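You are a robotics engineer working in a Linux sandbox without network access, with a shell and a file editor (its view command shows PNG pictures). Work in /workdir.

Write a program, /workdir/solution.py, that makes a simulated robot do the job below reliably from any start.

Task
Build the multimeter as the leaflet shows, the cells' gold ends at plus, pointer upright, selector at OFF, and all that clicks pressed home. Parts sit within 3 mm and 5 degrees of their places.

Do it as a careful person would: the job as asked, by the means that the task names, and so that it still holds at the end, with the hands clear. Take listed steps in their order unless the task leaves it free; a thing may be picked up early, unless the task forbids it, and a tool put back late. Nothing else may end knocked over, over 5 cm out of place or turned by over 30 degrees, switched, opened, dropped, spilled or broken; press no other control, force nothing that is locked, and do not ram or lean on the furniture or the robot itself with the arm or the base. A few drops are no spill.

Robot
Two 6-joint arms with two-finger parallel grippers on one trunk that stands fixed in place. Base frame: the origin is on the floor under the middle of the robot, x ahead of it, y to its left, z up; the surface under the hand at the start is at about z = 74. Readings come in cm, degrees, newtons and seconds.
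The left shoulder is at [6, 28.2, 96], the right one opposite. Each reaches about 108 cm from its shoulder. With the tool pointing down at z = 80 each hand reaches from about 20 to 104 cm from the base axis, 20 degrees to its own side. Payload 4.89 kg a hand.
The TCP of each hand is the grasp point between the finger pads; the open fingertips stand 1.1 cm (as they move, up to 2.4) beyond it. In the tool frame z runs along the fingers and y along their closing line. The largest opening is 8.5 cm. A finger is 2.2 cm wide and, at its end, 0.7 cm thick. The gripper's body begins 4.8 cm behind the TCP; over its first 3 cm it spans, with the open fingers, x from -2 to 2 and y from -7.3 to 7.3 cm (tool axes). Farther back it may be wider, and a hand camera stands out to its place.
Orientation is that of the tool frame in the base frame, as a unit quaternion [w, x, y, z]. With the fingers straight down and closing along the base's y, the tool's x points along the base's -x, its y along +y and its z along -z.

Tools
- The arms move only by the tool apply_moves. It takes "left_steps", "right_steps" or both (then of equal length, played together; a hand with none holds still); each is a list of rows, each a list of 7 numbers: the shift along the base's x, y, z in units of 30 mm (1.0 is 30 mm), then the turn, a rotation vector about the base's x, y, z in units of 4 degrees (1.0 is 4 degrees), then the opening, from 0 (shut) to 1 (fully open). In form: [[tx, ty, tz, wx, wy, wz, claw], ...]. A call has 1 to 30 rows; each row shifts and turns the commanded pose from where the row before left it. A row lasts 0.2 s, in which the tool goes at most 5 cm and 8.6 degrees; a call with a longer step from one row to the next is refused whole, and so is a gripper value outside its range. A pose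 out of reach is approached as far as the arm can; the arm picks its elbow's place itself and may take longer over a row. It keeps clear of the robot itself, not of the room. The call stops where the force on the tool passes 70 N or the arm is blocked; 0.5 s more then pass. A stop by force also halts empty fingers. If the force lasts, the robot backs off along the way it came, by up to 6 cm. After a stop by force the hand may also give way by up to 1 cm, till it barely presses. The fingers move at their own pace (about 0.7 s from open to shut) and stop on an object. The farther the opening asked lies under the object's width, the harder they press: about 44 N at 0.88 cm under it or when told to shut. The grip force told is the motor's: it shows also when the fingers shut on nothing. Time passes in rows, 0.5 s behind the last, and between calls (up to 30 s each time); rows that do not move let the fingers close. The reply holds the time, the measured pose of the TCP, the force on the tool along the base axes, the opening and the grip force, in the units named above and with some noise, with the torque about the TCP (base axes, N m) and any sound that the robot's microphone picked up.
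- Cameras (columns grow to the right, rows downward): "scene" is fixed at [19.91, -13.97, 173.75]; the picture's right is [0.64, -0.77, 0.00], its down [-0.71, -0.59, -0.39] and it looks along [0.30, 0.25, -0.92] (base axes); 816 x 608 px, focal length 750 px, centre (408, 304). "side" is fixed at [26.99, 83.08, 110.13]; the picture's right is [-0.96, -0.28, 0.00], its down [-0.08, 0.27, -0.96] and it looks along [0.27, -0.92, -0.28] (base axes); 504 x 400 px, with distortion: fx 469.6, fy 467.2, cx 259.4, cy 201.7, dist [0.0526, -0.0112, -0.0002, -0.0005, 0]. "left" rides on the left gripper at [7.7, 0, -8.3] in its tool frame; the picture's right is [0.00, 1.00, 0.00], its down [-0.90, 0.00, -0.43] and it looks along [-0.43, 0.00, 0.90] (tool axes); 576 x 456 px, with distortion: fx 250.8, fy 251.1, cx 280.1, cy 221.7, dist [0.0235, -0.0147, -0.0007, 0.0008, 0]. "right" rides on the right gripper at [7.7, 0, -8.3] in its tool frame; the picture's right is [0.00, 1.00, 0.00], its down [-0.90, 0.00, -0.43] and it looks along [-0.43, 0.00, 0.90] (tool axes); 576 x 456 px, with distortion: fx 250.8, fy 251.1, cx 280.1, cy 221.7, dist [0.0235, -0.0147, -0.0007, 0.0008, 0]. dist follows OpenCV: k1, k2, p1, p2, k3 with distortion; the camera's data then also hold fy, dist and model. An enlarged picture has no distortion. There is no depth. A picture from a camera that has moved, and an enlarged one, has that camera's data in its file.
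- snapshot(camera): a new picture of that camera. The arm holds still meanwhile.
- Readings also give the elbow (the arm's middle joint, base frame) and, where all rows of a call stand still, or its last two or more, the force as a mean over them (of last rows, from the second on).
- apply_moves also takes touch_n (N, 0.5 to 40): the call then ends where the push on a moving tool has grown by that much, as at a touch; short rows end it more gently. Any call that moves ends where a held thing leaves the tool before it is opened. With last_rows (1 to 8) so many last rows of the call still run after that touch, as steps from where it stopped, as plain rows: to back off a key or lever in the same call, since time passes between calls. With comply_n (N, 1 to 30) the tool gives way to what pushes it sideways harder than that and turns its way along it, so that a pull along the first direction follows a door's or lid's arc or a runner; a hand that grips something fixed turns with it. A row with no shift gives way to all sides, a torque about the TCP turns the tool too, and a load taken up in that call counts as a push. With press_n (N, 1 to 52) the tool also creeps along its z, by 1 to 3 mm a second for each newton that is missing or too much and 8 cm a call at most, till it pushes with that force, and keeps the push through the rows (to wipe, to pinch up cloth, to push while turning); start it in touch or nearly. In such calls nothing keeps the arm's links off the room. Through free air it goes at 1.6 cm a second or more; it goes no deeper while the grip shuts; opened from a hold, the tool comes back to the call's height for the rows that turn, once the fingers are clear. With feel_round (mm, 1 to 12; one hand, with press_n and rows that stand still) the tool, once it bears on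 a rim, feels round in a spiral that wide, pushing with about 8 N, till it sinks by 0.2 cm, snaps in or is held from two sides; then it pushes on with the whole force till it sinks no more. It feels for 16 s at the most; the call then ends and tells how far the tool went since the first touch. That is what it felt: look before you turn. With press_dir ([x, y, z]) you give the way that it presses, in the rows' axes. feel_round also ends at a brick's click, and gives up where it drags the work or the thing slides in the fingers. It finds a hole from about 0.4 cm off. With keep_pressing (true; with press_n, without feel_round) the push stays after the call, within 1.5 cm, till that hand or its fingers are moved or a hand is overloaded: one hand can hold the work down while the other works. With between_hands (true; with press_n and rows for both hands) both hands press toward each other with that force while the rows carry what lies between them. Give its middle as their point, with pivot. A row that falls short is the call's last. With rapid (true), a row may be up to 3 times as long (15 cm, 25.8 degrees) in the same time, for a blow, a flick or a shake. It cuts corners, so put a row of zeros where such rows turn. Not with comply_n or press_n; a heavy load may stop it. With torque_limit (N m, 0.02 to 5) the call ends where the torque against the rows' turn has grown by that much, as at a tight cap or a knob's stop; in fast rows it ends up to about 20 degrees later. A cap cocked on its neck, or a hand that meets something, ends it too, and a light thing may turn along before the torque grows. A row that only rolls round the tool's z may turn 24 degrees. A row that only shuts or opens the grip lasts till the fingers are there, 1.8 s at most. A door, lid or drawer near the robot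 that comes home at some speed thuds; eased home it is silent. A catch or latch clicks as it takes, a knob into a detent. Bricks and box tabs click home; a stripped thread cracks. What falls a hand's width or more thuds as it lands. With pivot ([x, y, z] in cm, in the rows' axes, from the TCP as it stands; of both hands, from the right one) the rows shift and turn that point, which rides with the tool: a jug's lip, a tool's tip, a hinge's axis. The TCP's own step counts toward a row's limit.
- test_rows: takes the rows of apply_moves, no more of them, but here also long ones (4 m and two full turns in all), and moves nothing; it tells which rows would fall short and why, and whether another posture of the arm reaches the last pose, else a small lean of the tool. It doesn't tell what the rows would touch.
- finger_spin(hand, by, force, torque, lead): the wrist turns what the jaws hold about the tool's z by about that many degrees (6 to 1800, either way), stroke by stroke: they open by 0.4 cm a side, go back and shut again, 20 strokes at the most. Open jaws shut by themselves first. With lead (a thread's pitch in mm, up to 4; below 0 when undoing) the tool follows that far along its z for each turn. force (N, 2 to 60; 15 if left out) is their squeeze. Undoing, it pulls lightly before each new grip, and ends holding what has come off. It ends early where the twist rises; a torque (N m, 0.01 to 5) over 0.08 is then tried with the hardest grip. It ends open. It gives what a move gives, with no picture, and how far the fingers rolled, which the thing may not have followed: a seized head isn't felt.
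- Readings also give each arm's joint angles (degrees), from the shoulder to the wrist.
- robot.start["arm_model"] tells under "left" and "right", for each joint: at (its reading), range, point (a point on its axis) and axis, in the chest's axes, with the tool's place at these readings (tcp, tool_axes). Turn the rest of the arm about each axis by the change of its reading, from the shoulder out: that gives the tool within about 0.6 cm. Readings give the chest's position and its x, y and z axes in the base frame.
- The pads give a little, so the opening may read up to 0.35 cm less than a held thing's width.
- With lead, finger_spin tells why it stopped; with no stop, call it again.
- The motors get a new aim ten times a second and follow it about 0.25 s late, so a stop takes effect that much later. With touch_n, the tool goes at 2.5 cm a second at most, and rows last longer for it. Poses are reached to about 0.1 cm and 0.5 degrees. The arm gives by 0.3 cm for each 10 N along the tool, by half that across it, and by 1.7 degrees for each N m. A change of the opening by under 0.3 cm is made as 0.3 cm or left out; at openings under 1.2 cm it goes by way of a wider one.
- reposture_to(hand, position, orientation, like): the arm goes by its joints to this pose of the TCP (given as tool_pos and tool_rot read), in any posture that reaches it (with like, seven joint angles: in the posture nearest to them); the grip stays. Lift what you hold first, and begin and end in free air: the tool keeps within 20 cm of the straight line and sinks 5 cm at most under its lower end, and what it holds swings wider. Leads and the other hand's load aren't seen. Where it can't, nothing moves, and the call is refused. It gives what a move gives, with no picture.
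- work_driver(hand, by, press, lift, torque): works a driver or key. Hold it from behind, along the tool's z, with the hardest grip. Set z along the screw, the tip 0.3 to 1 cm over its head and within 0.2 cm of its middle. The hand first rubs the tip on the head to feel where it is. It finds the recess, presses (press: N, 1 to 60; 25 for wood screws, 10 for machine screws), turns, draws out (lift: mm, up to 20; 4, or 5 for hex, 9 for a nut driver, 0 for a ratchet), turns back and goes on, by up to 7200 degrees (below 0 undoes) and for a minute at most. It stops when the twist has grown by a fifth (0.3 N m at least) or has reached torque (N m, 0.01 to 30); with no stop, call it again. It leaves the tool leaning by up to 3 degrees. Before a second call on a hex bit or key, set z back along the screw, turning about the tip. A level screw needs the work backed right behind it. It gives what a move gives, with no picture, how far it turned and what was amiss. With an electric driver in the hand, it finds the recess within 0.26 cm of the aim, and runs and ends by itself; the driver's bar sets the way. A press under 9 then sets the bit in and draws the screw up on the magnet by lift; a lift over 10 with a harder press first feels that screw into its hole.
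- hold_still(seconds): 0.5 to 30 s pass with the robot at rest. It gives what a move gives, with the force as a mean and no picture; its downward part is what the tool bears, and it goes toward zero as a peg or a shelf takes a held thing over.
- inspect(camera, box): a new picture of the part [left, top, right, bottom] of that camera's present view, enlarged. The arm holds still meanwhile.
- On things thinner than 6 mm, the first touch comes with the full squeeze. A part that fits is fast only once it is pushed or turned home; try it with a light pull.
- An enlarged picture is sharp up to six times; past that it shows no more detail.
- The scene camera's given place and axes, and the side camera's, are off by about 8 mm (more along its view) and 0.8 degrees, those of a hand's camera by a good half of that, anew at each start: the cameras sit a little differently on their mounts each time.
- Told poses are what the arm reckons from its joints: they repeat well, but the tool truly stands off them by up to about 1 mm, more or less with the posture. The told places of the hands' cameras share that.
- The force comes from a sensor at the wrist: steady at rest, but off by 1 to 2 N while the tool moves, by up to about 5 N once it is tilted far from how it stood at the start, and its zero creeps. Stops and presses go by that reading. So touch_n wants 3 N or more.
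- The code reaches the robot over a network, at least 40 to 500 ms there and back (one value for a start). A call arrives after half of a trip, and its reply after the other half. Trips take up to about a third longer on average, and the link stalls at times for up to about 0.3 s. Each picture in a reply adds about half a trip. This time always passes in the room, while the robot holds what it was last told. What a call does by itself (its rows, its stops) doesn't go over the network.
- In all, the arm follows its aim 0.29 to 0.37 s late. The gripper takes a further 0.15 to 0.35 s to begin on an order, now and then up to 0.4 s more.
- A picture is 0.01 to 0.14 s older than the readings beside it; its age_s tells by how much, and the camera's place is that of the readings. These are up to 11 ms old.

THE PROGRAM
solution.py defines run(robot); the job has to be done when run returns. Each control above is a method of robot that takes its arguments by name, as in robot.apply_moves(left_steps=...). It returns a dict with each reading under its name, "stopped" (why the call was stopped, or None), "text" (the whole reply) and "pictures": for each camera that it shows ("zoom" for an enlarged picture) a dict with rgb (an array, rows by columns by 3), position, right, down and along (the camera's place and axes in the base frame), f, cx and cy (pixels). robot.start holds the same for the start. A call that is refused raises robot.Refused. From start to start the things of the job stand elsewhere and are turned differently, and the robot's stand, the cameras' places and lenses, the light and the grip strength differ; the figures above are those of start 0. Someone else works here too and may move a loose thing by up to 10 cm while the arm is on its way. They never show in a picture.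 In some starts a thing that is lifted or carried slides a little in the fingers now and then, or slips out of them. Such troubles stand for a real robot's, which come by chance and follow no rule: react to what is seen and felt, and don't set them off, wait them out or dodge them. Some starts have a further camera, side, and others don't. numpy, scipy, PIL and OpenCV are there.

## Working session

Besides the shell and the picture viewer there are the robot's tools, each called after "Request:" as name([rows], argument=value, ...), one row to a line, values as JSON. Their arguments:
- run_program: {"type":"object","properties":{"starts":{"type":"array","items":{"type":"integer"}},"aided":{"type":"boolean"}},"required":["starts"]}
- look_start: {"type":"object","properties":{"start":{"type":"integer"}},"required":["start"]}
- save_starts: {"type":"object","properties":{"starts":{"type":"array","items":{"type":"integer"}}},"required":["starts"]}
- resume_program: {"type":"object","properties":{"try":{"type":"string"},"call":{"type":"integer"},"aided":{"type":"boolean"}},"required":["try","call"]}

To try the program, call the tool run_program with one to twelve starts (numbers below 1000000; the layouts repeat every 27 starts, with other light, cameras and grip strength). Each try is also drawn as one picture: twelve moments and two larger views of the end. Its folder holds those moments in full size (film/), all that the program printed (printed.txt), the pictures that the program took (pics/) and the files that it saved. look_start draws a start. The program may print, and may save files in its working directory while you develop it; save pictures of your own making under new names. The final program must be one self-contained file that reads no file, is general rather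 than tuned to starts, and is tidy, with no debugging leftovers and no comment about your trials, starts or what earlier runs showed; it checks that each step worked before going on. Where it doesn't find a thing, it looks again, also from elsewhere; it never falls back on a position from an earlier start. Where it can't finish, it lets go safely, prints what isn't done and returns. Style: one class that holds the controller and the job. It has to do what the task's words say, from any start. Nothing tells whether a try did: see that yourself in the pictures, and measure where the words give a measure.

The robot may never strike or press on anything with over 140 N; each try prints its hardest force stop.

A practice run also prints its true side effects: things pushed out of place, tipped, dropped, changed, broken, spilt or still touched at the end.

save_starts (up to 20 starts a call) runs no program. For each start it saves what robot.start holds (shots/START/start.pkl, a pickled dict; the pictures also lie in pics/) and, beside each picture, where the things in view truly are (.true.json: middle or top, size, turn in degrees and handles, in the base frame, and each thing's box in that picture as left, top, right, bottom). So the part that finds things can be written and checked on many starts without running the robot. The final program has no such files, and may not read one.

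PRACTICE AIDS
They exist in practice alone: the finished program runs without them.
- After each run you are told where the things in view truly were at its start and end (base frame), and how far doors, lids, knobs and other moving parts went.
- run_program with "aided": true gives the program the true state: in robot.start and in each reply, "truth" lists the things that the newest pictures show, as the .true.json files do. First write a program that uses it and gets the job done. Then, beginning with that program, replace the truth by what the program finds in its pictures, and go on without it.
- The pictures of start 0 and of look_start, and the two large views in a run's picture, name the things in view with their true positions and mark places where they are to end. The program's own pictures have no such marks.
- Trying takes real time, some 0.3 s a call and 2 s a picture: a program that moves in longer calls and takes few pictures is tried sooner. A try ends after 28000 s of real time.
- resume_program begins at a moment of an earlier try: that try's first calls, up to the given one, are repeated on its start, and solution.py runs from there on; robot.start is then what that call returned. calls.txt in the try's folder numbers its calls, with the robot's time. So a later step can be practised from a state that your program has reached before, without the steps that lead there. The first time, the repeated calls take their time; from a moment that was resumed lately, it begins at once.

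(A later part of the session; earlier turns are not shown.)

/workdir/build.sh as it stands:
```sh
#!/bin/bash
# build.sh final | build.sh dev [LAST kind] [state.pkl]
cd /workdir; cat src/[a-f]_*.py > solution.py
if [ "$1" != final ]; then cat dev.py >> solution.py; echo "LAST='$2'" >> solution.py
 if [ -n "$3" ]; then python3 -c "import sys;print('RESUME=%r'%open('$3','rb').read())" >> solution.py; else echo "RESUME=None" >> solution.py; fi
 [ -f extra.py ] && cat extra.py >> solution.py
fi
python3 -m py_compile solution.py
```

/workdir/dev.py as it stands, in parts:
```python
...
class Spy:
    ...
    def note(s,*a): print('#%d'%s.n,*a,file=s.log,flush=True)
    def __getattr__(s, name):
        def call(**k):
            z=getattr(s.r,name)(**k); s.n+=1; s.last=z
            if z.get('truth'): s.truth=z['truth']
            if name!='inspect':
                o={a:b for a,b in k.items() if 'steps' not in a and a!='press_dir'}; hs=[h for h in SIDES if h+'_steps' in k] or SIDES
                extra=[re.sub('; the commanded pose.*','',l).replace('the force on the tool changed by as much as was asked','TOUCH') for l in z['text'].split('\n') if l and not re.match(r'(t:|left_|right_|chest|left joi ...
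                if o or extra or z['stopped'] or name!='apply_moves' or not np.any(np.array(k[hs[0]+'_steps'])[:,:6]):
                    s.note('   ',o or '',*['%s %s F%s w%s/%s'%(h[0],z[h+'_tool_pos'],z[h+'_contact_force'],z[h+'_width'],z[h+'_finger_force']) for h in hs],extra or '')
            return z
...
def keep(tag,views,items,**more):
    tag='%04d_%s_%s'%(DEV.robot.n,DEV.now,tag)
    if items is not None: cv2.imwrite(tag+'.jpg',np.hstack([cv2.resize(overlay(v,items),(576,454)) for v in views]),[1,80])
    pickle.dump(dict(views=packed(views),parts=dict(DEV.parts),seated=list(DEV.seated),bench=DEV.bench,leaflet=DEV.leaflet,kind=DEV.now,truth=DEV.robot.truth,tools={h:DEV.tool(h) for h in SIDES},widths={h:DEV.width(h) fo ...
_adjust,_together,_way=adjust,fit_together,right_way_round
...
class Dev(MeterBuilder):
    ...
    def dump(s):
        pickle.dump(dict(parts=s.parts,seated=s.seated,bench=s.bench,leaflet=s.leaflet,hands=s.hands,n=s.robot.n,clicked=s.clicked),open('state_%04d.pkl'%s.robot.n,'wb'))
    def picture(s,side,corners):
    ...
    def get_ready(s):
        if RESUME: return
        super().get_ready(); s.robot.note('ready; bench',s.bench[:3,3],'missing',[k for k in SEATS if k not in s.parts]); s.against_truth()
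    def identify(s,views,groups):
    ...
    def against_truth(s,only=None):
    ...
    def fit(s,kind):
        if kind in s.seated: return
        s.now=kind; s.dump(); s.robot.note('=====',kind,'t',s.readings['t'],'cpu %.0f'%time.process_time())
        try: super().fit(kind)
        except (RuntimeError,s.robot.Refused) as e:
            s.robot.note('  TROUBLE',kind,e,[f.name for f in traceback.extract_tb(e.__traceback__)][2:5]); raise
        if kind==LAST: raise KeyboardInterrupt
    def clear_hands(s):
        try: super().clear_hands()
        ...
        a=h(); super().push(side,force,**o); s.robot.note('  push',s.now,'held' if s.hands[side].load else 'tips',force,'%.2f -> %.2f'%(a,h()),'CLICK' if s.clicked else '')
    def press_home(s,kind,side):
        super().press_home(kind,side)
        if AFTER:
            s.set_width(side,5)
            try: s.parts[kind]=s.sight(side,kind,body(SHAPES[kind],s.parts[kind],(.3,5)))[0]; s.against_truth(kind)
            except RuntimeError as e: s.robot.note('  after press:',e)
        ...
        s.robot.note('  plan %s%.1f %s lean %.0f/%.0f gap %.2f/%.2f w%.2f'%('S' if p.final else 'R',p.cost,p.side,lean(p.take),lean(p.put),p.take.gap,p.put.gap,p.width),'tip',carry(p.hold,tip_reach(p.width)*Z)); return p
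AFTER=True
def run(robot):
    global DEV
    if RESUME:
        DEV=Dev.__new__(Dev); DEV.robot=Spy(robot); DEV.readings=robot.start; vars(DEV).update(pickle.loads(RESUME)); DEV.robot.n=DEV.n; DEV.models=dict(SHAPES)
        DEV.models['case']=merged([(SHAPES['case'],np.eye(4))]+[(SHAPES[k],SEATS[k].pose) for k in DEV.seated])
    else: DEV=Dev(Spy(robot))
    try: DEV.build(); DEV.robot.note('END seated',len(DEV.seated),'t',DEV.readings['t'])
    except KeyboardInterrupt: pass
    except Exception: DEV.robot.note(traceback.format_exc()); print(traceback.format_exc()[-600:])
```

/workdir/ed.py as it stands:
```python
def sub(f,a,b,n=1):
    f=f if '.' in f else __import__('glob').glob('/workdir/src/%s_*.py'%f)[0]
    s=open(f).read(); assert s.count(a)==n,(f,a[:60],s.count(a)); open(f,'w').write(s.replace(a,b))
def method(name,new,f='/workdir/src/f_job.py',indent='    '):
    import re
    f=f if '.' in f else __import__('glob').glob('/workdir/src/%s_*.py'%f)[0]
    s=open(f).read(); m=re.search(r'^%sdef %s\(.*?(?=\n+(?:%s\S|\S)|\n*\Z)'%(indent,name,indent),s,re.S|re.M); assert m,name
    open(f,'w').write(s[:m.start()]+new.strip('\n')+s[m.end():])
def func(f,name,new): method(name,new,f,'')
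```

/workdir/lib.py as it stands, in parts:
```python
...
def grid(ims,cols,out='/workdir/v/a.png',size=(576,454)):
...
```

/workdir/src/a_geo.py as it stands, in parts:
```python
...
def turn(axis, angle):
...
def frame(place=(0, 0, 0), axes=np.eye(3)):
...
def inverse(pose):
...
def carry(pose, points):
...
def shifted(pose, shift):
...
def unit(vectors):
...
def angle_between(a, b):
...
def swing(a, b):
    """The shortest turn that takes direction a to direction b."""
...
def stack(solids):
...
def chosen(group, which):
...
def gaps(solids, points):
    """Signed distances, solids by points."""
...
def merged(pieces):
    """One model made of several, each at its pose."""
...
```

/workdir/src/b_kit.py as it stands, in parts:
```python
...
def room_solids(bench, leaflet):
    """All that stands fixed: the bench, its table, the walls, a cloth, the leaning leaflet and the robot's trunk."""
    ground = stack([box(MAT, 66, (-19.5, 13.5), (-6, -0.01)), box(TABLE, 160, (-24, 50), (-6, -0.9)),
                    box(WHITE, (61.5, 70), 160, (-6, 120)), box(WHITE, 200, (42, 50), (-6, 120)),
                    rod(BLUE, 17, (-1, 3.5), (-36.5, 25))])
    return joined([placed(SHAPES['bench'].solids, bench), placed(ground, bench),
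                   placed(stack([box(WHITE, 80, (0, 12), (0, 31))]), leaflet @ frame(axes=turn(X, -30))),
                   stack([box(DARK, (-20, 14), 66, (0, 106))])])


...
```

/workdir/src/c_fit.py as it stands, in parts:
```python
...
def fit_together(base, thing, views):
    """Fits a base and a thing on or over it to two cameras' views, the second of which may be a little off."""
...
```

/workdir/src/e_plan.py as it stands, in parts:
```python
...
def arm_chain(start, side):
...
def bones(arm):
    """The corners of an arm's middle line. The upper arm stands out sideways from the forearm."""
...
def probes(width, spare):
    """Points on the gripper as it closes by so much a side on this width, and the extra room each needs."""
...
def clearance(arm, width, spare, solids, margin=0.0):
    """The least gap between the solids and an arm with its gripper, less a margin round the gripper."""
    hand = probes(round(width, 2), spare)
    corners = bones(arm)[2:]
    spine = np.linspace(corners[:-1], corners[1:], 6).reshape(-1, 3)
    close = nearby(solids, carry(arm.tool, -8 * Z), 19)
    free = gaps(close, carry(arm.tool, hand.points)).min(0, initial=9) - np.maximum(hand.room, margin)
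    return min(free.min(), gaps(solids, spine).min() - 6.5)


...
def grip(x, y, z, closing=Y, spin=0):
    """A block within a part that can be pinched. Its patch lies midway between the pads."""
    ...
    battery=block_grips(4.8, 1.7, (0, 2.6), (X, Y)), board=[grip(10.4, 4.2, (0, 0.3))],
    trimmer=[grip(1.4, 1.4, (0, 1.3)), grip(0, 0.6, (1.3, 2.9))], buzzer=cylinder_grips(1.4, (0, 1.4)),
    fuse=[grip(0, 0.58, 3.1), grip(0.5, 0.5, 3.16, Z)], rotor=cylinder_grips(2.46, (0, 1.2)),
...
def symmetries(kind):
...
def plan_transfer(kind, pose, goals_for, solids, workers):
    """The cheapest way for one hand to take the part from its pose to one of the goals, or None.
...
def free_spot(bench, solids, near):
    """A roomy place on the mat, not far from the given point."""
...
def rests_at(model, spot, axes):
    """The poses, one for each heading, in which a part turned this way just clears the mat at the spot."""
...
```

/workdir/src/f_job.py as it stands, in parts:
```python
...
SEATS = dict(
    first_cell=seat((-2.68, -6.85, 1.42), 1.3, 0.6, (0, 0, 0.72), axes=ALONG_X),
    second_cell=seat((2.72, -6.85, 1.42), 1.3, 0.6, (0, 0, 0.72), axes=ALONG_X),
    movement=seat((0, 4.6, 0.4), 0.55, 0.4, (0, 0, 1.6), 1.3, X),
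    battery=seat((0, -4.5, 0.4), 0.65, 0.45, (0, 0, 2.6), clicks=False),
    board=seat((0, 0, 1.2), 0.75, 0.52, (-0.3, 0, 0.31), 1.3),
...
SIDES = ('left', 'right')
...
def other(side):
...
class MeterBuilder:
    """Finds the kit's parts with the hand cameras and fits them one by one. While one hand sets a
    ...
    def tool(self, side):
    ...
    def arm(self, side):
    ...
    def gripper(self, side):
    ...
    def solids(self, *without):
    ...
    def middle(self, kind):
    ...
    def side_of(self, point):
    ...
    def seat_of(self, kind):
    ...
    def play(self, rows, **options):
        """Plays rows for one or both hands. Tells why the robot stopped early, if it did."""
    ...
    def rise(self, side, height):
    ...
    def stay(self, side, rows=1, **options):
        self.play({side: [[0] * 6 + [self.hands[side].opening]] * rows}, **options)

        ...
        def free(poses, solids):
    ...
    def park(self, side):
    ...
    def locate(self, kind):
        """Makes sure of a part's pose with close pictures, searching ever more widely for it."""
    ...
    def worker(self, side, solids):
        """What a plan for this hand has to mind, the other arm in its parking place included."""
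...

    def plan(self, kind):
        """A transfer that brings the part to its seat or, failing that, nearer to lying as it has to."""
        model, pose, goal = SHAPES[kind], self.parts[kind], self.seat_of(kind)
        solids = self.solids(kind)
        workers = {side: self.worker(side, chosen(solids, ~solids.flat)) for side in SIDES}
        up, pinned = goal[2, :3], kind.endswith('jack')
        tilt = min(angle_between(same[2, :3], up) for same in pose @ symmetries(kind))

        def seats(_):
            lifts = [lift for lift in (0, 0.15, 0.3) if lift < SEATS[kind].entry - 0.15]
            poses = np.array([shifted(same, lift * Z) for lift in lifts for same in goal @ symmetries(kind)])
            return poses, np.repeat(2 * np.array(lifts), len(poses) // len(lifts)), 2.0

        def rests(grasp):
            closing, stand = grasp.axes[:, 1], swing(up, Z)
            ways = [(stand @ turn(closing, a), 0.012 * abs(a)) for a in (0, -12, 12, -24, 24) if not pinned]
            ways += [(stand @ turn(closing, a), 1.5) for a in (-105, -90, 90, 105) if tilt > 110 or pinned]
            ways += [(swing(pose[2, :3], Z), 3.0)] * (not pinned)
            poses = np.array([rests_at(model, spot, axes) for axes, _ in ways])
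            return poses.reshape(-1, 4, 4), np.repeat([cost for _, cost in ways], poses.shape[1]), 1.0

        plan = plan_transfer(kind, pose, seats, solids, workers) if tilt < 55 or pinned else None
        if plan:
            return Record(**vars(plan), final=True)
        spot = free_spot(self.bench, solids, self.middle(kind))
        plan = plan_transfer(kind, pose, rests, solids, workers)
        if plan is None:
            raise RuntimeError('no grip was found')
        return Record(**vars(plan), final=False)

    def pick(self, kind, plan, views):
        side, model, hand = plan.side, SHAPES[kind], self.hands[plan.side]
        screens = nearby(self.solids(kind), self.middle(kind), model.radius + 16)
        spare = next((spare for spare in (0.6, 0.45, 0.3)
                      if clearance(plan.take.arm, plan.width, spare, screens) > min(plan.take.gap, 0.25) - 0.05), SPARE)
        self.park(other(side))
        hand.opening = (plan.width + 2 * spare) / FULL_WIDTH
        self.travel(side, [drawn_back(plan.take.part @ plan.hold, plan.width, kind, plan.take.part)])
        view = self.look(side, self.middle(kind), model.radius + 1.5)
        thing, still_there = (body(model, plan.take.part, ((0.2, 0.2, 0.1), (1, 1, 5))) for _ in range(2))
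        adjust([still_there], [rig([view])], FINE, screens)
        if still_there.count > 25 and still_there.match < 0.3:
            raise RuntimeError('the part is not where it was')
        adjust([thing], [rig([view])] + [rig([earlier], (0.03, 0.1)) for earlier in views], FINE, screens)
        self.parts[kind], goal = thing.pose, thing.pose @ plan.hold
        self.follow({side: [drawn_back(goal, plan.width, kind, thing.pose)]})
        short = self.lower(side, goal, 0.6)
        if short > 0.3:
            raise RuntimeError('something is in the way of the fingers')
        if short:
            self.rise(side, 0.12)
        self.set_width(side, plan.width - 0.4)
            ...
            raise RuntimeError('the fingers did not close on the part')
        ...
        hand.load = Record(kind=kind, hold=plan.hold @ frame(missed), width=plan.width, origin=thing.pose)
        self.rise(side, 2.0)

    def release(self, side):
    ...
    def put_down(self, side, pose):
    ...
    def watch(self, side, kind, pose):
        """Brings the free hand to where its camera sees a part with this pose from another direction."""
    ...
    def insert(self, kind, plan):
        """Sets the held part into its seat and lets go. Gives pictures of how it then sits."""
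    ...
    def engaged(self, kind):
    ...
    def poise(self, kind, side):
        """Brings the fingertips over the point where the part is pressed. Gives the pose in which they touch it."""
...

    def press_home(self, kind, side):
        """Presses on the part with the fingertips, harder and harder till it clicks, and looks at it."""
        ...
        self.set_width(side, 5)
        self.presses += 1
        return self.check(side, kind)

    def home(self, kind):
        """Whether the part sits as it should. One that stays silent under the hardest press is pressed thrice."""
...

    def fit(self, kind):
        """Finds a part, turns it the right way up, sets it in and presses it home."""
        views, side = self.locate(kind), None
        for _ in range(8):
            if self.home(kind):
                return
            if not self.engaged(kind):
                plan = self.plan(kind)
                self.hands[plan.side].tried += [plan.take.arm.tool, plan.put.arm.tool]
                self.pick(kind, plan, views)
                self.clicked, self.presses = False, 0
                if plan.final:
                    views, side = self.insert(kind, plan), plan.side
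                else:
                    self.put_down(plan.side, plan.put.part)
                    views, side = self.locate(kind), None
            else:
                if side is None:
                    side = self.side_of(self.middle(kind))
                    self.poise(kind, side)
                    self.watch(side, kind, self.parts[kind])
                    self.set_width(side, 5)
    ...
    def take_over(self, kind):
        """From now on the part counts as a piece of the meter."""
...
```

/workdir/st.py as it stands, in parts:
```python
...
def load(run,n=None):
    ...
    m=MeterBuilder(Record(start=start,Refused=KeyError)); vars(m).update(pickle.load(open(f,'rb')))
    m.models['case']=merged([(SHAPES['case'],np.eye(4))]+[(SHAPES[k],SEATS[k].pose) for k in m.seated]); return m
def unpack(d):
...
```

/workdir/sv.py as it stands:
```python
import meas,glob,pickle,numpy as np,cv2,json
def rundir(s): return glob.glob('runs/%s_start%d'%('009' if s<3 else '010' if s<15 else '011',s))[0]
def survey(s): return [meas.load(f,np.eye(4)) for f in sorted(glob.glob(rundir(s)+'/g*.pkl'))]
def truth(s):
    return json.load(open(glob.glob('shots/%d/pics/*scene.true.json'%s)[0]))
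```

```bash
cd /workdir; export OMP_NUM_THREADS=1; python3 - <<'E'
from ed import *
F='f'
method('fit','''
    def fit(self, kind):
        """Finds a part, turns it the right way up, sets it in and presses it home."""
        views, side = self.locate(kind), None
        for _ in range(5):
            if self.engaged(kind):
                break
            plan = self.plan(kind)
            self.hands[plan.side].tried += [plan.take.arm.tool, plan.put.arm.tool]
            self.pick(kind, plan, views)
            self.clicked, self.presses = False, 0
            if plan.final:
                views, side = self.insert(kind, plan), plan.side
            else:
                self.put_down(plan.side, plan.put.part)
                views, side = self.locate(kind), None
        if self.engaged(kind) and not self.home(kind):
            self.press_home(kind, side or self.attend(kind))
        if not self.home(kind):
            raise RuntimeError('the part does not go home')
''')
sub(F,'''    def press_home(self, kind, side):''','''    def attend(self, kind):
        """Brings one hand over a part in its seat and the other to watch. Tells which is over it."""
        side = self.side_of(self.middle(kind))
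        self.poise(kind, side)
        self.watch(side, kind, self.parts[kind])
        return side

    def press_home(self, kind, side):''')
sub(F,"        self.presses += 1\n        return self.check(side, kind)","        self.presses += 1\n        self.check(side, kind)")
sub(F,'''            self.rise(side, 2.0)
            self.park(other(side))''','''            self.rise(side, 3.5)
            self.park(other(side))''')
sub(F,"self.play({side: [[0] * 6 + [self.hands[side].opening]] * rows}, **options)","self.play({side: [[0] * 6 + [self.hands[side].opening]] * rows}, **options)")
D='dev.py'
sub(D,"            if name!='inspect':\n","            if name=='test_rows':\n                if 'short' in z['text']: s.note('    test',re.sub(r'row [\\d, ]+ \\(','(',z['text'])[:150])\n            elif name!='inspect':\n")
sub(D,"seated=list(DEV.seated)","seated=dict(DEV.seated)")
sub(D,"clicked=s.clicked)","clicked=s.clicked,presses=s.presses)")
method('press_home','''
    def check(s,side,kind):
        v=super().check(side,kind); s.against_truth(kind); return v
''','dev.py')
sub(D,"AFTER=True\n","")
sub(D,"        if kind in s.seated: return\n","        if kind in s.seated: return\n        if LAST in s.seated: raise KeyboardInterrupt\n")
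sub(D,"        if kind==LAST: raise KeyboardInterrupt\n","    def take_over(s,kind):\n        if kind not in s.seated: super().take_over(kind)\n")
sub(D,"[(SHAPES[k],SEATS[k].pose) for k in DEV.seated]","[(SHAPES[k],p) for k,p in DEV.seated.items()]")
sub(D,"        super().get_ready(); s.robot","        super().get_ready(); s.robot")
sub('st.py',"[(SHAPES[k],SEATS[k].pose) for k in m.seated]","[(SHAPES[k],m.seated[k] if isinstance(m.seated,dict) else SEATS[k].pose) for k in m.seated]")
E
cat > t9.py <<'E'
from lib import *
for s in map(int,sys.argv[1:]):
    start=pickle.load(open('shots/%d/start.pkl'%s,'rb'))
    m=MeterBuilder(Record(start=start)); m.bench,m.leaflet,m.parts=pickle.load(open('v/found%d.pkl'%s,'rb'))
    out=[]; T0=time.time()
    for k in SEATS:
        if k not in m.parts: m.parts[k]=m.seat_of(k); m.take_over(k); out.append(k+':missing'); continue
        line=''; p=None
        for n in range(4):
            t0=time.time()
            try: p=m.plan(k)
            except RuntimeError as e: line+=' FAIL'; p=None; break
            lean=lambda a:angle_between(a.arm.tool[:3,2],-Z)
            line+=' %s%.1f%s %.0f/%.0f g%.2f/%.2f'%('S' if p.final else 'R',p.cost,p.side[0],lean(p.take),lean(p.put),p.take.gap,p.put.gap)+(' %.0fs'%(time.time()-t0) if time.time()-t0>12 else '')
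            if p.final: break
            q=p.put.part; up=np.argmax(np.abs(q[2,:3])); A=swing(q[:3,up]*np.sign(q[2,up]),Z)@q[:3,:3]; c=carry(q,SHAPES[k].middle)
            m.parts[k]=frame(c*(1,1,0)+m.bench[2,3]*Z-A@SHAPES[k].middle*(1,1,0)-(SHAPES[k].skin@A.T)[:,2].min()*Z,A)
        if len(sys.argv)==2 or p is None or not p.final or n>1 or max(float(x[1:4]) for x in line.split() if x[0] in 'RS')>3: out.append(k+':'+line)
        m.parts[k]=m.seat_of(k); m.take_over(k)
    print(s,'%.0fs'%(time.time()-T0),('\n' if len(sys.argv)==2 else ' | ').join(out),flush=True)
E
./build.sh dev; (python3 t9.py 0 2 4 6 8 10 12 14 16 18 20 22 24 26 > v/t9a.txt 2>&1 &) ; timeout 570 python3 t9.py 1 3 5 7 9 11 13 15 17 19 21 23 25 > v/t9b.txt 2>&1; cat v/t9a.txt v/t9b.txt
```

```text
0 37s pointer: R2.3l 40/35 g0.31/1.45 R0.7l 50/28 g2.12/0.22 S0.2l 0/0 g0.33/0.37
2 19s pointer: R2.3l 40/35 g0.28/1.56 R0.7l 30/48 g2.45/0.27 S0.3l 0/0 g0.32/0.33
4 65s trimmer: R3.3r 20/20 g0.26/0.44 13s R0.8r 10/56 g0.29/0.27 S0.0r 0/0 g0.80/0.42
6 52s 
8 36s trimmer: R3.7l 39/45 g0.09/0.41 R0.6r 40/38 g0.27/0.40 S0.0r 0/0 g0.81/0.40
10 12s red_jack: FAIL
12 23s pointer: R2.3l 40/35 g0.26/1.89 R0.7l 40/38 g2.19/0.22 S0.3l 0/0 g0.35/0.31 | red_jack: FAIL
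14 55s trimmer: R2.1r 2/5 g0.08/0.75 R0.8r 20/46 g0.68/0.38 S0.0r 0/0 g0.80/0.40 | red_jack: R1.6r 0/0 g0.25/0.33 R1.5r 0/0 g0.29/0.33 R1.5r 0/0 g0.29/0.33 R1.5r 0/0 g0.29/0.33
16 41s pointer: R2.2l 41/35 g0.20/1.76 R0.7l 40/38 g2.10/0.26 S0.3l 0/0 g0.31/0.34
1 33s 
3 42s 
5 25s 
7 28s 
9 58s trimmer: FAIL
11 17s pointer: R2.3l 40/35 g0.29/1.39 R0.7l 50/28 g2.10/0.23 S0.3l 0/0 g0.31/0.37
13 20s buzzer: R1.9r 18/25 g0.17/0.40 R1.0r 40/26 g0.19/0.31 S0.1r 0/0 g0.65/0.27
15 38s buzzer: R3.4r 20/20 g0.20/0.23 R0.9r 10/56 g0.21/0.24 S0.1r 0/0 g0.66/0.25
17 30s pointer: R2.3r 40/35 g0.26/1.50 R0.7r 40/38 g2.19/0.25 S0.3r 0/0 g0.34/0.31
19 26s 
21 22s buzzer: R4.1r 10/10 g0.06/0.33 R1.0r 30/36 g0.19/0.20 S0.2r 0/0 g0.52/0.24
23 23s 
25 26s 
```

```bash
cd /workdir; export OMP_NUM_THREADS=1; sleep 60; cat v/t9a.txt | tail -5; cat > t17.py <<'E'
from lib import *
def setup(s,kind):
    start=pickle.load(open('shots/%d/start.pkl'%s,'rb'))
    m=MeterBuilder(Record(start=start)); m.bench,m.leaflet,m.parts=pickle.load(open('v/found%d.pkl'%s,'rb'))
    for k in SEATS:
        if k==kind: break
        m.parts[k]=m.seat_of(k); m.take_over(k)
    return m
if __name__=='__main__':
  for s,k in((10,'red_jack'),(12,'red_jack'),(14,'red_jack'),(9,'trimmer')):
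    m=setup(s,k); Bi=inverse(m.bench); print(s,k,'at',carry(Bi,m.middle(k)),'axis',Bi[:3,:3]@m.parts[k][:3,2],'case',carry(Bi,m.parts['case'][:3,3]),'robot',Bi[:3,3])
    S=m.solids(k); S=chosen(S,~S.flat); g=gaps(S,carry(m.parts[k],SHAPES[k].skin)).min(1)
    for i in np.argsort(g)[:4]: print('   near',S.tone[i],carry(Bi,S.centre[i]),S.half[i],g[i])
E
python3 t17.py
```

```text
14 55s trimmer: R2.1r 2/5 g0.08/0.75 R0.8r 20/46 g0.68/0.38 S0.0r 0/0 g0.80/0.40 | red_jack: R1.6r 0/0 g0.25/0.33 R1.5r 0/0 g0.29/0.33 R1.5r 0/0 g0.29/0.33 R1.5r 0/0 g0.29/0.33
16 41s pointer: R2.2l 41/35 g0.20/1.76 R0.7l 40/38 g2.10/0.26 S0.3l 0/0 g0.31/0.34
18 56s black_jack: R1.6l 0/0 g0.21/0.31 R1.5l 0/0 g0.28/0.32 R1.5l 0/0 g0.28/0.32 R1.5l 0/0 g0.28/0.32
20 38s pointer: R2.3l 30/45 g0.22/1.40 R0.7l 30/36 g0.21/0.72 S0.3l 0/0 g0.32/0.31 | red_jack: FAIL
22 53s trimmer: FAIL | pointer: FAIL
10 red_jack at [34.523  5.655 -0.207] axis [-0.07  -0.998 -0.   ] case [-0.007 -0.005 -0.007] robot [ -1.211 -47.054 -74.952]
   near 1 [ 0.   13.   -3.45] [80.   37.    2.55] -2.7418137e-05
   near 2 [35.925  9.1    0.875] [ 0.225 11.     1.775] 0.4678215
   near 0 [ 0.    -3.    -3.005] [33.    16.5    2.995] 0.76527786
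   near 0 [ 0.   -3.   -0.45] [33.   16.5   0.45] 0.76527786
12 red_jack at [34.067 -9.327 -0.207] axis [-0.486  0.874  0.   ] case [ 0.026  0.013 -0.006] robot [ -1.078 -49.07  -74.949]
   near 0 [ 0.   -3.   -0.45] [33.   16.5   0.45] -9.536743e-05
   near 0 [ 0.    -3.    -3.005] [33.    16.5    2.995] -9.536743e-05
   near 1 [ 0.   13.   -3.45] [80.   37.    2.55] 1.835823e-05
   near 2 [45.85  -5.8   -0.675] [10.15   3.9    0.225] 0.91115904
14 red_jack at [ 10.23  -14.623   1.043] axis [-0.375 -0.927 -0.   ] case [ 0.002 -0.019 -0.012] robot [ -1.021 -44.06  -74.952]
   near 2 [ 18.925 -15.5     0.125] [8.625 1.37  0.225] 0.00015869737
   near 0 [ 0.   -3.   -0.45] [33.   16.5   0.45] 0.35010988
   near 0 [ 0.    -3.    -3.005] [33.    16.5    2.995] 0.36011028
   near 1 [-0.   13.   -3.45] [80.   37.    2.55] 1.2501099
9 trimmer at [ 18.259 -22.55   -0.2  ] axis [ 1.    -0.027  0.   ] case [-0.01  -0.021 -0.009] robot [ -1.702 -43.574 -74.951]
   near 1 [-0.   13.   -3.45] [80.   37.    2.55] -0.00011897087
   near 0 [ 0.   -3.   -0.45] [33.   16.5   0.45] 2.3094006
   near 0 [ 0.    -3.    -3.005] [33.    16.5    2.995] 2.3094006
   near 8 [ 24.915 -20.191   0.41 ] [1.23 1.23 0.6 ] 4.357015
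```

```bash
cd /workdir; export OMP_NUM_THREADS=1; cat v/t9a.txt | tail -2; cat > t18.py <<'E'
from t17 import *
import lib,collections
_pf,_cl=lib.posture_for,lib.clearance
for s,k in [(int(a.split(':')[0]),a.split(':')[1]) for a in sys.argv[1:]]:
    m=setup(s,k); Bi=inverse(m.bench); print(s,k,'at',carry(Bi,m.middle(k)),'base',m.middle(k),'axes z',Bi[:3,:3]@m.parts[k][:3,2],'y',Bi[:3,:3]@m.parts[k][:3,1],'robot',Bi[:3,3])
    S=m.solids(k); S=chosen(S,~S.flat); g=gaps(S,carry(m.parts[k],SHAPES[k].skin)).min(1)
    for i in np.argsort(g)[:4]: print('   near',S.tone[i],carry(Bi,S.centre[i]),S.half[i],'%.2f'%g[i])
    C=collections.Counter(); c=m.middle(k)
    def pf(chain,tool,seed=None):
        a=_pf(chain,tool,seed)
        if np.linalg.norm(tool[:3,3]-c)<4: C['ik',chain.points[0,1]>0,a is not None]+=1
        return a
    def cl(arm,width,spare,solids,margin=0):
        r=_cl(arm,width,spare,solids,margin)
        if r<=.04:
            hand=probes(round(width,2),spare); G=gaps(solids,carry(arm.tool,hand.points))-hand.room; co=bones(arm)[2:]; G2=gaps(solids,np.linspace(co[:-1],co[1:],6).reshape(-1,3))-6.5
            w,GG=('hand',G) if G.min()<G2.min() else ('arm',G2); i=GG.min(1).argmin()
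            C['take' if np.linalg.norm(arm.tool[:3,3]-c)<4 else 'put',w,str(carry(Bi,solids.centre[i]).round(0))]+=1
        return r
    lib.posture_for,lib.clearance=pf,cl
    try: p=m.plan(k); print('  plan',p.cost,p.final)
    except RuntimeError as e: print('  ',e)
    lib.posture_for,lib.clearance=_pf,_cl
    print('  ',C.most_common(8))
E
python3 t18.py 9:trimmer 22:trimmer 22:pointer 20:red_jack; python3 -c "
exec(open('lib.py').read())
st=pickle.load(open('shots/0/start.pkl','rb')); print(arm_chain(st,'right').limits)"
```

```text
24 37s 
26 14s 
9 trimmer at [ 18.259 -22.55   -0.2  ] base [ 21.439 -19.516  74.75 ] axes z [ 1.    -0.027  0.   ] y [-0.027 -1.     0.   ] robot [ -1.702 -43.574 -74.951]
   near 1 [-0.   13.   -3.45] [80.   37.    2.55] -0.00
   near 0 [ 0.   -3.   -0.45] [33.   16.5   0.45] 2.31
   near 0 [ 0.    -3.    -3.005] [33.    16.5    2.995] 2.31
   near 8 [ 24.915 -20.191   0.41 ] [1.23 1.23 0.6 ] 4.36
   no grip was found
   [(('put', 'hand', '[ 0. -3. -3.]'), 304), (('put', 'arm', '[ 34. -36.  21.]'), 243), (('put', 'hand', '[15. -1.  2.]'), 237), (('ik', np.True_, True), 234), (('put', 'arm', '[ -2. -47. -22.]'), 224), (('take', 'arm', '[ -2. -47. -22.]'), 198), (('ik', np.False_, False), 191), (('put', 'arm', '[ 1. 30. 10.]'), 191)]
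22 trimmer at [ 6.651 12.268  0.7  ] base [56.056 -7.519 75.649] axes z [0.063 0.998 0.   ] y [-0.998  0.063 -0.   ] robot [ -1.461 -43.701 -74.953]
   near 0 [ 0.   -3.   -0.45] [33.   16.5   0.45] -0.00
   near 0 [-0.    -3.    -3.005] [33.    16.5    2.995] 0.01
   near 1 [ 0.   13.   -3.45] [80.   37.    2.55] 0.90
   near 10 [14.84  10.964  2.19 ] [5.85 0.12 2.19] 1.74
   no grip was found
   [(('put', 'hand', '[-0. -3. -3.]'), 731), (('put', 'arm', '[-0. 31. 10.]'), 567), (('ik', np.False_, True), 238), (('ik', np.True_, True), 226), (('put', 'hand', '[-29.  11.   2.]'), 208), (('put', 'hand', '[-0. 31. 10.]'), 152), (('take', 'hand', '[-0. 31. 10.]'), 136), (('put', 'arm', '[15. -1.  2.]'), 98)]
22 pointer at [ -8.925 -20.331   0.032] base [23.294  7.711 74.983] axes z [-0.071 -0.997 -0.   ] y [-0.975  0.07   0.213] robot [ -1.461 -43.701 -74.953]
   near 1 [ 0.   13.   -3.45] [80.   37.    2.55] -0.00
   near 0 [ 0.   -3.   -0.45] [33.   16.5   0.45] 0.43
   near 0 [-0.    -3.    -3.005] [33.    16.5    2.995] 0.43
   near 2 [-20.525 -14.      0.125] [7.575 1.57  0.225] 4.82
   no grip was found
   [(('put', 'arm', '[ -1. -47. -22.]'), 173), (('put', 'hand', '[-0. -3. -3.]'), 89), (('take', 'arm', '[ -1. -47. -22.]'), 57), (('ik', np.True_, True), 34), (('ik', np.False_, True), 34), (('put', 'hand', '[ 0. -3. -0.]'), 17), (('take', 'hand', '[ -1. -47. -22.]'), 8), (('put', 'hand', '[-18. -13.   1.]'), 7)]
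20 red_jack at [ 32.657 -14.325   0.693] base [ 33.826 -32.827  75.644] axes z [-0.439 -0.898 -0.   ] y [-0.898  0.439 -0.002] robot [ -0.007 -48.31  -74.95 ]
   near 0 [ 0.   -3.   -0.45] [33.   16.5   0.45] -0.00
   near 0 [ 0.    -3.    -3.005] [33.    16.5    2.995] 0.01
   near 1 [-0.   13.   -3.45] [80.   37.    2.55] 0.90
   near 6 [ 38.    -16.1    -0.775] [2.55  2.55  0.125] 2.64
   no grip was found
   [(('put', 'arm', '[34. -5. 31.]'), 324), (('ik', np.False_, False), 306), (('ik', np.True_, True), 278), (('put', 'hand', '[ 0. -3. -3.]'), 276), (('put', 'arm', '[ 35. -40.  21.]'), 128), (('put', 'hand', '[-0.  3.  3.]'), 124), (('put', 'arm', '[  0. -51. -22.]'), 120), (('take', 'arm', '[  0. -51. -22.]'), 118)]
[[-170.  170.]
 [ -95.  112.]
 [   2.  164.]
 [ -66.  273.]
 [-170.  170.]
 [-175.  175.]]
```

```bash
cd /workdir; export OMP_NUM_THREADS=1; python3 - <<'E'
exec(open('/workdir/lib.py').read())
c=json.load(open('/workdir/start0/pics/000_scene.json'))
for z in (76,80,84):
  o=[]
  for p in [(0,285),(150,430),(330,605)]:
    r=np.array(c['right'])*(p[0]-408)/750+np.array(c['down'])*(p[1]-304)/750+np.array(c['along']); e=np.array(c['position']); o.append((e+r*(z-e[2])/r[2]).round(1))
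  print(z,*o)
ims=[]
for s in (0,9,22):
    st=pickle.load(open('shots/%d/start.pkl'%s,'rb'))
    for k in ('side','scene'):
        if k in st['pictures'] and (k=='side' or s): ims.append(st['pictures'][k]['rgb'][...,::-1])
grid(ims,2,size=(640,480))
E
```

```text
76 [16.6 59.  76. ] [15.9 26.9 76. ] [15.1 -5.7 76. ]
80 [16.8 56.  80. ] [16.1 25.2 80. ] [15.3 -6.1 80. ]
84 [16.9 53.  84. ] [16.2 23.6 84. ] [15.5 -6.4 84. ]
```

View /workdir/v/a.png

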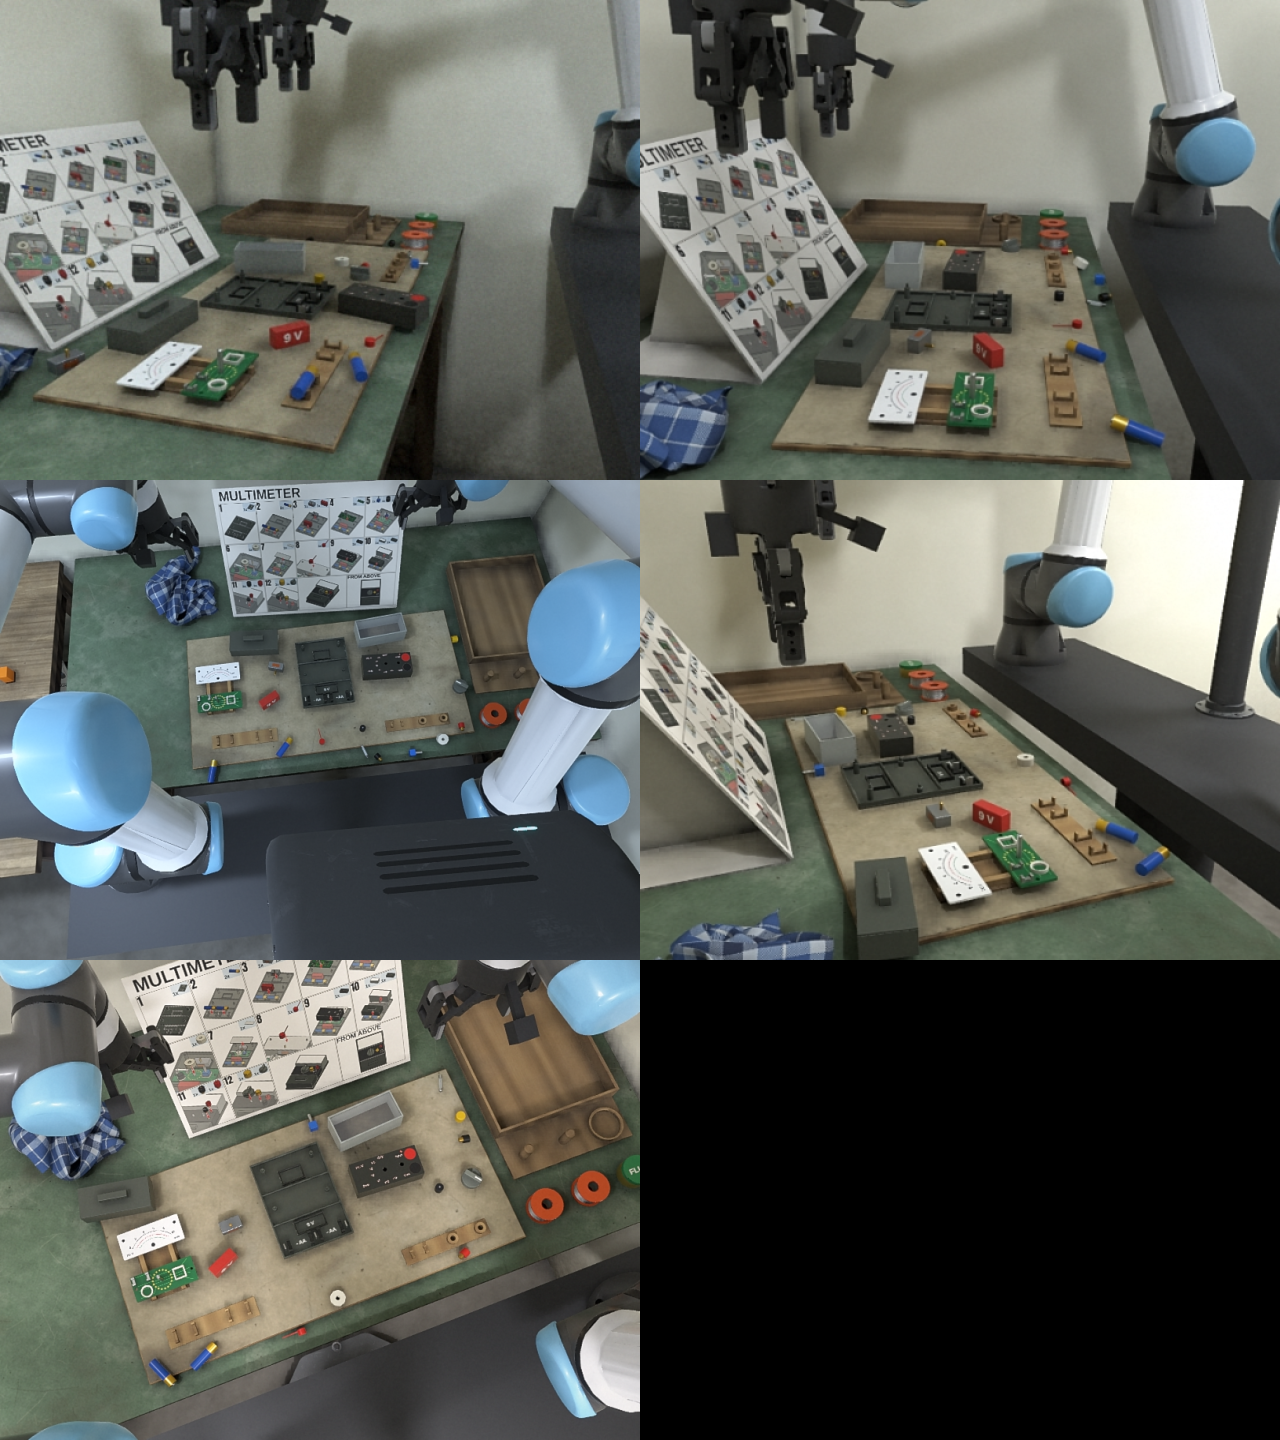

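```bash
cd /workdir; export OMP_NUM_THREADS=1; python3 - <<'E'
exec(open('/workdir/lib.py').read())
c=pickle.load(open('shots/22/start.pkl','rb'))['pictures']['side']
for p in [(1225,707),(963,648),(1280,835),(1030,655),(1080,640)]:
    q=((p[0]-640)*504/640,(p[1]-480)*400/480); r=np.array(c['right'])*(q[0]-c['cx'])/c['f']+np.array(c['down'])*(q[1]-c['cy'])/c['f']+np.array(c['along']); e=np.array(c['position']); print(p,(e+r*(80-e[2])/r[2]).round(1))
E
python3 - <<'E'
from ed import *
sub('b',"stack([box(DARK, (-20, 14), 66, (0, 106))])])","stack([box(DARK, (-20, 16), 120, (70, 80)), rod(DARK, 7, (80, 170), (-5, 0))])])")
sub('e','''    corners = bones(arm)[2:]
    spine = np.linspace(corners[:-1], corners[1:], 6).reshape(-1, 3)
''','''    corners = np.vstack([bones(arm), carry(arm.tool, CAMERA)])
    spine = np.linspace(corners[:-1], corners[1:], 6, axis=1)
    itself = np.linalg.norm(spine[:2].reshape(-1, 1, 3) - spine[4:].reshape(-1, 3), axis=2).min() - 12
''')
sub('e',"return min(free.min(), gaps(solids, spine).min() - 6.5)","return min(free.min(), itself, gaps(solids, spine[2:-1].reshape(-1, 3)).min() - 6.5)")
sub('e','''    """The least gap between the solids and an arm with its gripper, less a margin round the gripper."""''','''    """The least gap that an arm with its gripper leaves to the solids and to itself, less a margin round the gripper."""''')
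sub('e',"trimmer=[grip(1.4, 1.4, (0, 1.3)), grip(0, 0.6, (1.3, 2.9))], buzzer","trimmer=[grip(1.4, 1.4, (0, 1.3)), grip(0.4, 0.4, (0, 2.98), Z)] + [grip(0, 0.6, (1.3, 2.9), Y, spin) for spin in (0, 25, 65)],\n    buzzer")
method('plan','''
    def plan(self, kind, to_seat=True):
        """A transfer that brings the part to its seat or, failing that, to where it lies more handily."""
        model, pose, goal = SHAPES[kind], self.parts[kind], self.seat_of(kind)
        solids = self.solids(kind)
        workers = {side: self.worker(side, chosen(solids, ~solids.flat)) for side in SIDES}
        up, pinned = goal[2, :3], kind.endswith('jack')
        tilt = min(angle_between(same[2, :3], up) for same in pose @ symmetries(kind))

        def seats(_):
            lifts = [lift for lift in (0, 0.15, 0.3) if lift < SEATS[kind].entry - 0.15]
            poses = np.array([shifted(same, lift * Z) for lift in lifts for same in goal @ symmetries(kind)])
            return poses, np.repeat(2 * np.array(lifts), len(poses) // len(lifts)), 2.0

        def rests(grasp):
            closing, stand = grasp.axes[:, 1], swing(up, Z)
            ways = [(stand @ turn(closing, a), 0.012 * abs(a)) for a in (0, -12, 12, -24, 24) if not pinned]
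            ways += [(stand @ turn(closing, a), 1.5) for a in (-105, -90, 90, 105) if tilt > 110 or pinned]
            ways += [(swing(same[2, :3], Z), 3.0) for same in (pose @ symmetries(kind))[::1 + FOLDS.get(kind, 1) // 5]]
            poses = np.array([rests_at(model, spot, axes) for axes, _ in ways]).reshape(-1, 4, 4)
            awkward = 0.15 * (1 - poses[:, :3, :3] @ up @ unit(carry(self.bench, -12 * Y) - spot + X / 100))
            return poses, np.repeat([cost for _, cost in ways], len(poses) // len(ways)) + awkward, 1.0

        plan = to_seat and (tilt < 55 or pinned) and plan_transfer(kind, pose, seats, solids, workers)
        if plan:
            return Record(**vars(plan), final=True)
        spot = free_spot(self.bench, self.solids() if not to_seat else solids, self.middle(kind))
        plan = plan_transfer(kind, pose, rests, solids, workers)
        return plan and Record(**vars(plan), final=False)
''')
E
sed -i 's/try: p=m.plan(k)$/p=m.plan(k)/; s/except RuntimeError as e: line+=. FAIL.; p=None; break/if not p: line+=" FAIL"; break/' t9.py
python3 t18.py 9:trimmer 22:trimmer 22:pointer 20:red_jack 10:red_jack 12:red_jack 2>&1 | grep -v near | cut -c1-330
```

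```text
(1225, 707) [-9.6 -0.7 80. ]
(963, 648) [ 17.  -53.8  80. ]
(1280, 835) [13.6 35.  80. ]
(1030, 655) [  5.7 -42.9  80. ]
(1080, 640) [-11.2 -51.7  80. ]
9 trimmer at [ 18.259 -22.55   -0.2  ] base [ 21.439 -19.516  74.75 ] axes z [ 1.    -0.027  0.   ] y [-0.027 -1.     0.   ] robot [ -1.702 -43.574 -74.951]
  plan 3.0204147214661976 False
   [(('put', 'hand', '[ 0. -3. -3.]'), 248), (('ik', np.True_, True), 200), (('ik', np.False_, False), 200), (('put', 'arm', '[ 34. -36.  21.]'), 180), (('put', 'arm', '[ 1. 30. 10.]'), 158), (('put', 'arm', '[34. -5. 31.]'), 146), (('put', 'arm', '[ -2. -46.   0.]'), 140), (('put', 'hand', '[15. -1.  2.]'), 137)]
22 trimmer at [ 6.651 12.268  0.7  ] base [56.056 -7.519 75.649] axes z [0.063 0.998 0.   ] y [-0.998  0.063 -0.   ] robot [ -1.461 -43.701 -74.953]
  plan 3.298840426392142 False
   [(('put', 'arm', '[-0. 31. 10.]'), 948), (('put', 'hand', '[-0. -3. -3.]'), 888), (('put', 'hand', '[-29.  11.   2.]'), 479), (('ik', np.False_, True), 406), (('put', 'hand', '[-0. 31. 10.]'), 381), (('ik', np.True_, True), 358), (('take', 'hand', '[-0. 31. 10.]'), 238), (('take', 'arm', '[-0. 31. 10.]'), 172)]
22 pointer at [ -8.925 -20.331   0.032] base [23.294  7.711 74.983] axes z [-0.071 -0.997 -0.   ] y [-0.975  0.07   0.213] robot [ -1.461 -43.701 -74.953]
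  plan 2.615817187266343 False
   [(('put', 'hand', '[-0. -3. -3.]'), 76), (('put', 'arm', '[ -1. -46.   0.]'), 33), (('ik', np.True_, True), 26), (('ik', np.False_, True), 26), (('put', 'hand', '[ -1. -46.   0.]'), 23), (('put', 'hand', '[ 0. -3. -0.]'), 20), (('take', 'arm', '[ -2. -49.  50.]'), 10), (('put', 'arm', '[-37. -35.  21.]'), 10)]
20 red_jack at [ 32.657 -14.325   0.693] base [ 33.826 -32.827  75.644] axes z [-0.439 -0.898 -0.   ] y [-0.898  0.439 -0.002] robot [ -0.007 -48.31  -74.95 ]
  plan 3.127394262905119 False
   [(('ik', np.False_, False), 318), (('put', 'hand', '[ 0. -3. -3.]'), 310), (('put', 'arm', '[34. -5. 31.]'), 298), (('ik', np.True_, True), 289), (('put', 'arm', '[ 35. -40.  21.]'), 134), (('put', 'hand', '[-0.  3.  3.]'), 124), (('take', 'arm', '[ 35. -40.  21.]'), 116), (('ik', np.True_, False), 106)]
10 red_jack at [34.523  5.655 -0.207] base [ 53.55  -34.465  74.744] axes z [-0.07  -0.998 -0.   ] y [-0.998  0.07   0.   ] robot [ -1.211 -47.054 -74.952]
  plan 3.4841464709900243 False
   [(('ik', np.False_, True), 137), (('ik', np.True_, False), 136), (('take', 'hand', '[36.  9.  1.]'), 82), (('take', 'arm', '[66. -0. 57.]'), 54), (('put', 'arm', '[34. -5. 31.]'), 50), (('ik', np.True_, True), 2), (('take', 'hand', '[ 0. -3. -0.]'), 1)]
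12 red_jack at [34.067 -9.327 -0.207] base [ 39.789 -35.089  74.744] axes z [-0.486  0.874  0.   ] y [0.874 0.486 0.001] robot [ -1.078 -49.07  -74.949]
  plan 3.5895157772182675 False
   [(('put', 'arm', '[34. -5. 31.]'), 79), (('ik', np.False_, True), 39), (('take', 'hand', '[ 0. -3. -0.]'), 25), (('ik', np.True_, False), 22), (('ik', np.True_, True), 21), (('take', 'hand', '[ 21. -15.   1.]'), 4), (('take', 'arm', '[35. -5. 31.]'), 2), (('take', 'hand', '[46. -6. -1.]'), 2)]
```

```bash
cd /workdir; export OMP_NUM_THREADS=1; python3 - <<'E'
from ed import *
F='f'
sub('b',"(80, 170), (-5, 0))","(80, 170), (-9, 0))")
sub(F,"def plan(self, kind, to_seat=True):","def plan(self, kind):")
sub(F,'''            ways += [(stand @ turn(closing, a), 1.5) for a in (-105, -90, 90, 105) if tilt > 110 or pinned]
            ways += [(swing(same[2, :3], Z), 3.0) for same in (pose @ symmetries(kind))[::1 + FOLDS.get(kind, 1) // 5]]
''','''            ways += [(stand @ turn(closing, a), 1.5 if tilt > 110 or pinned else 3.0) for a in (-105, -90, 90, 105) if tilt > 55 or pinned]
            ways += [(swing(pose[2, :3], Z), 3.0)]
''')
sub(F,"plan = to_seat and (tilt < 55 or pinned) and plan_transfer","plan = (tilt < 55 or pinned) and plan_transfer")
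sub(F,"self.solids() if not to_seat else solids","solids")
sub(F,"        return plan and Record(**vars(plan), final=False)","        if plan is None:\n            raise RuntimeError('no grip was found')\n        return Record(**vars(plan), final=False)")
sub('t9.py',"p=m.plan(k)\n            if not p: line+=\" FAIL\"; break","try: p=m.plan(k)\n            except RuntimeError as e: line+=' FAIL'; p=None; break")
E
(python3 t9.py 0 2 4 6 8 10 12 14 16 18 20 22 24 26 > v/t9a.txt 2>&1 &) ; timeout 570 python3 t9.py 1 3 5 7 9 11 13 15 17 19 21 23 25 > v/t9b.txt 2>&1; echo
```

```text
(no output)
```

```bash
cd /workdir; while pgrep -f t9.py >/dev/null; do sleep 5; done; sort -n v/t9a.txt v/t9b.txt | sed 's/ g[0-9.]*\/[0-9.]* / /g' | cut -c1-330
```

```text
0 32s pointer: R2.3l 40/35 R0.8l 50/28 S0.3l 0/0 g0.33/0.37
1 25s 
2 15s pointer: R2.3l 30/45 R0.8l 40/26 S0.2l 0/0 g0.33/0.38
3 21s 
4 43s 
5 16s 
6 33s 
7 24s 
8 29s trimmer: R3.7l 39/45 R0.8r 40/38 S0.1r 0/0 g1.66/1.25
9 37s 
10 16s red_jack: R3.6r 5/20 S2.1r 60/30 g0.17/0.26
11 17s pointer: R2.3l 40/35 R0.8l 50/28 S0.2l 0/0 g0.31/0.37
12 23s pointer: R2.3l 40/35 R0.8l 40/26 S0.3l 0/0 | red_jack: R3.8r 15/30 S1.9r 60/30 g0.26/0.27
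13 25s buzzer: R1.9r 18/25 R1.1r 40/26 S0.1r 0/0 g0.65/0.27
14 51s trimmer: R2.2r 2/5 R0.8r 40/38 S0.1r 0/0 g1.66/0.90
15 42s 
16 43s pointer: R2.1l 41/35 R0.8l 40/26 S0.3l 0/0 g0.31/0.34
17 24s pointer: R2.3r 40/35 R0.8r 40/26 S0.2r 0/0 g0.37/0.31
18 35s 
19 23s 
20 46s pointer: R2.3l 30/45 R0.8l 40/26 S0.3l 0/0 | red_jack: R3.1r 5/10 S2.0r 60/30 g0.21/0.26
21 30s buzzer: R4.2r 10/5 R1.1r 20/46 S0.2r 0/0 g0.52/0.24
22 50s trimmer: R3.3l 0/0 21s R0.8l 30/36 S0.1l 0/0 g0.81/0.42
23 24s 
24 29s 
25 28s 
26 13s 
```

```bash
cd /workdir; export OMP_NUM_THREADS=1; cat > t19.py <<'E'
from st import *
for f in sorted(glob.glob('runs/%s/*_sight.pkl'%sys.argv[1]))[::int(sys.argv[2])]:
    d=pickle.load(open(f,'rb')); V=unpack(d); S=d['seated']
    M=merged([(SHAPES['case'],np.eye(4))]+[(SHAPES[k],S[k] if isinstance(S,dict) else SEATS[k].pose) for k in S])
    bs=[Record(model=m,pose=p,expected=p,stiffness=st,match=0.,count=0) for m,(p,st) in zip((M,SHAPES[d['kind']]),d['before'])]
    t=time.time(); out=fit_together(*bs,V); e=[np.abs(o.pose-a)[:3,3].max() for o,a in zip(out,d['after'])]
    if max(e)>.04 or out[0].match<.55: print(f.split('/')[-1],'diff',np.round(e,2),'match %.2f %.2f'%(out[0].match,out[1].match),'%.1fs'%(time.time()-t))
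E
python3 t19.py 019_start4 1 & python3 t19.py 019_start10 2 > v/x.txt; wait; echo; cat v/x.txt
```

```text
0148_movement_sight.pkl diff [0.01 0.17] match 0.85 0.88 0.7s
0164_movement_sight.pkl diff [0.   0.06] match 0.82 0.96 0.8s
0451_scale_sight.pkl diff [0.92 0.49] match 0.84 0.98 1.8s
0467_pointer_sight.pkl diff [0.99 0.15] match 0.73 0.95 1.1s
0470_pointer_sight.pkl diff [0.98 0.14] match 0.80 0.92 1.2s
0479_pointer_sight.pkl diff [0. 0.] match 0.41 0.95 1.1s
0491_pointer_sight.pkl diff [1.16 0.02] match 0.70 0.97 0.9s
0507_panel_sight.pkl diff [0.66 0.01] match 0.75 0.96 1.7s
0702_red_jack_sight.pkl diff [0.05 0.05] match 0.89 0.94 1.0s

0046_first_cell_sight.pkl diff [0.01 0.05] match 0.80 0.96 0.7s
0452_scale_sight.pkl diff [1.57 0.18] match 0.78 0.42 1.7s
0471_pointer_sight.pkl diff [1.44 0.03] match 0.70 0.94 1.0s
0480_pointer_sight.pkl diff [1.41 0.03] match 0.70 0.97 1.1s
0509_panel_sight.pkl diff [1.04 0.09] match 0.63 0.90 2.5s
```

```bash
cd /workdir; ./build.sh dev second_cell
```

```text
(no output)
```

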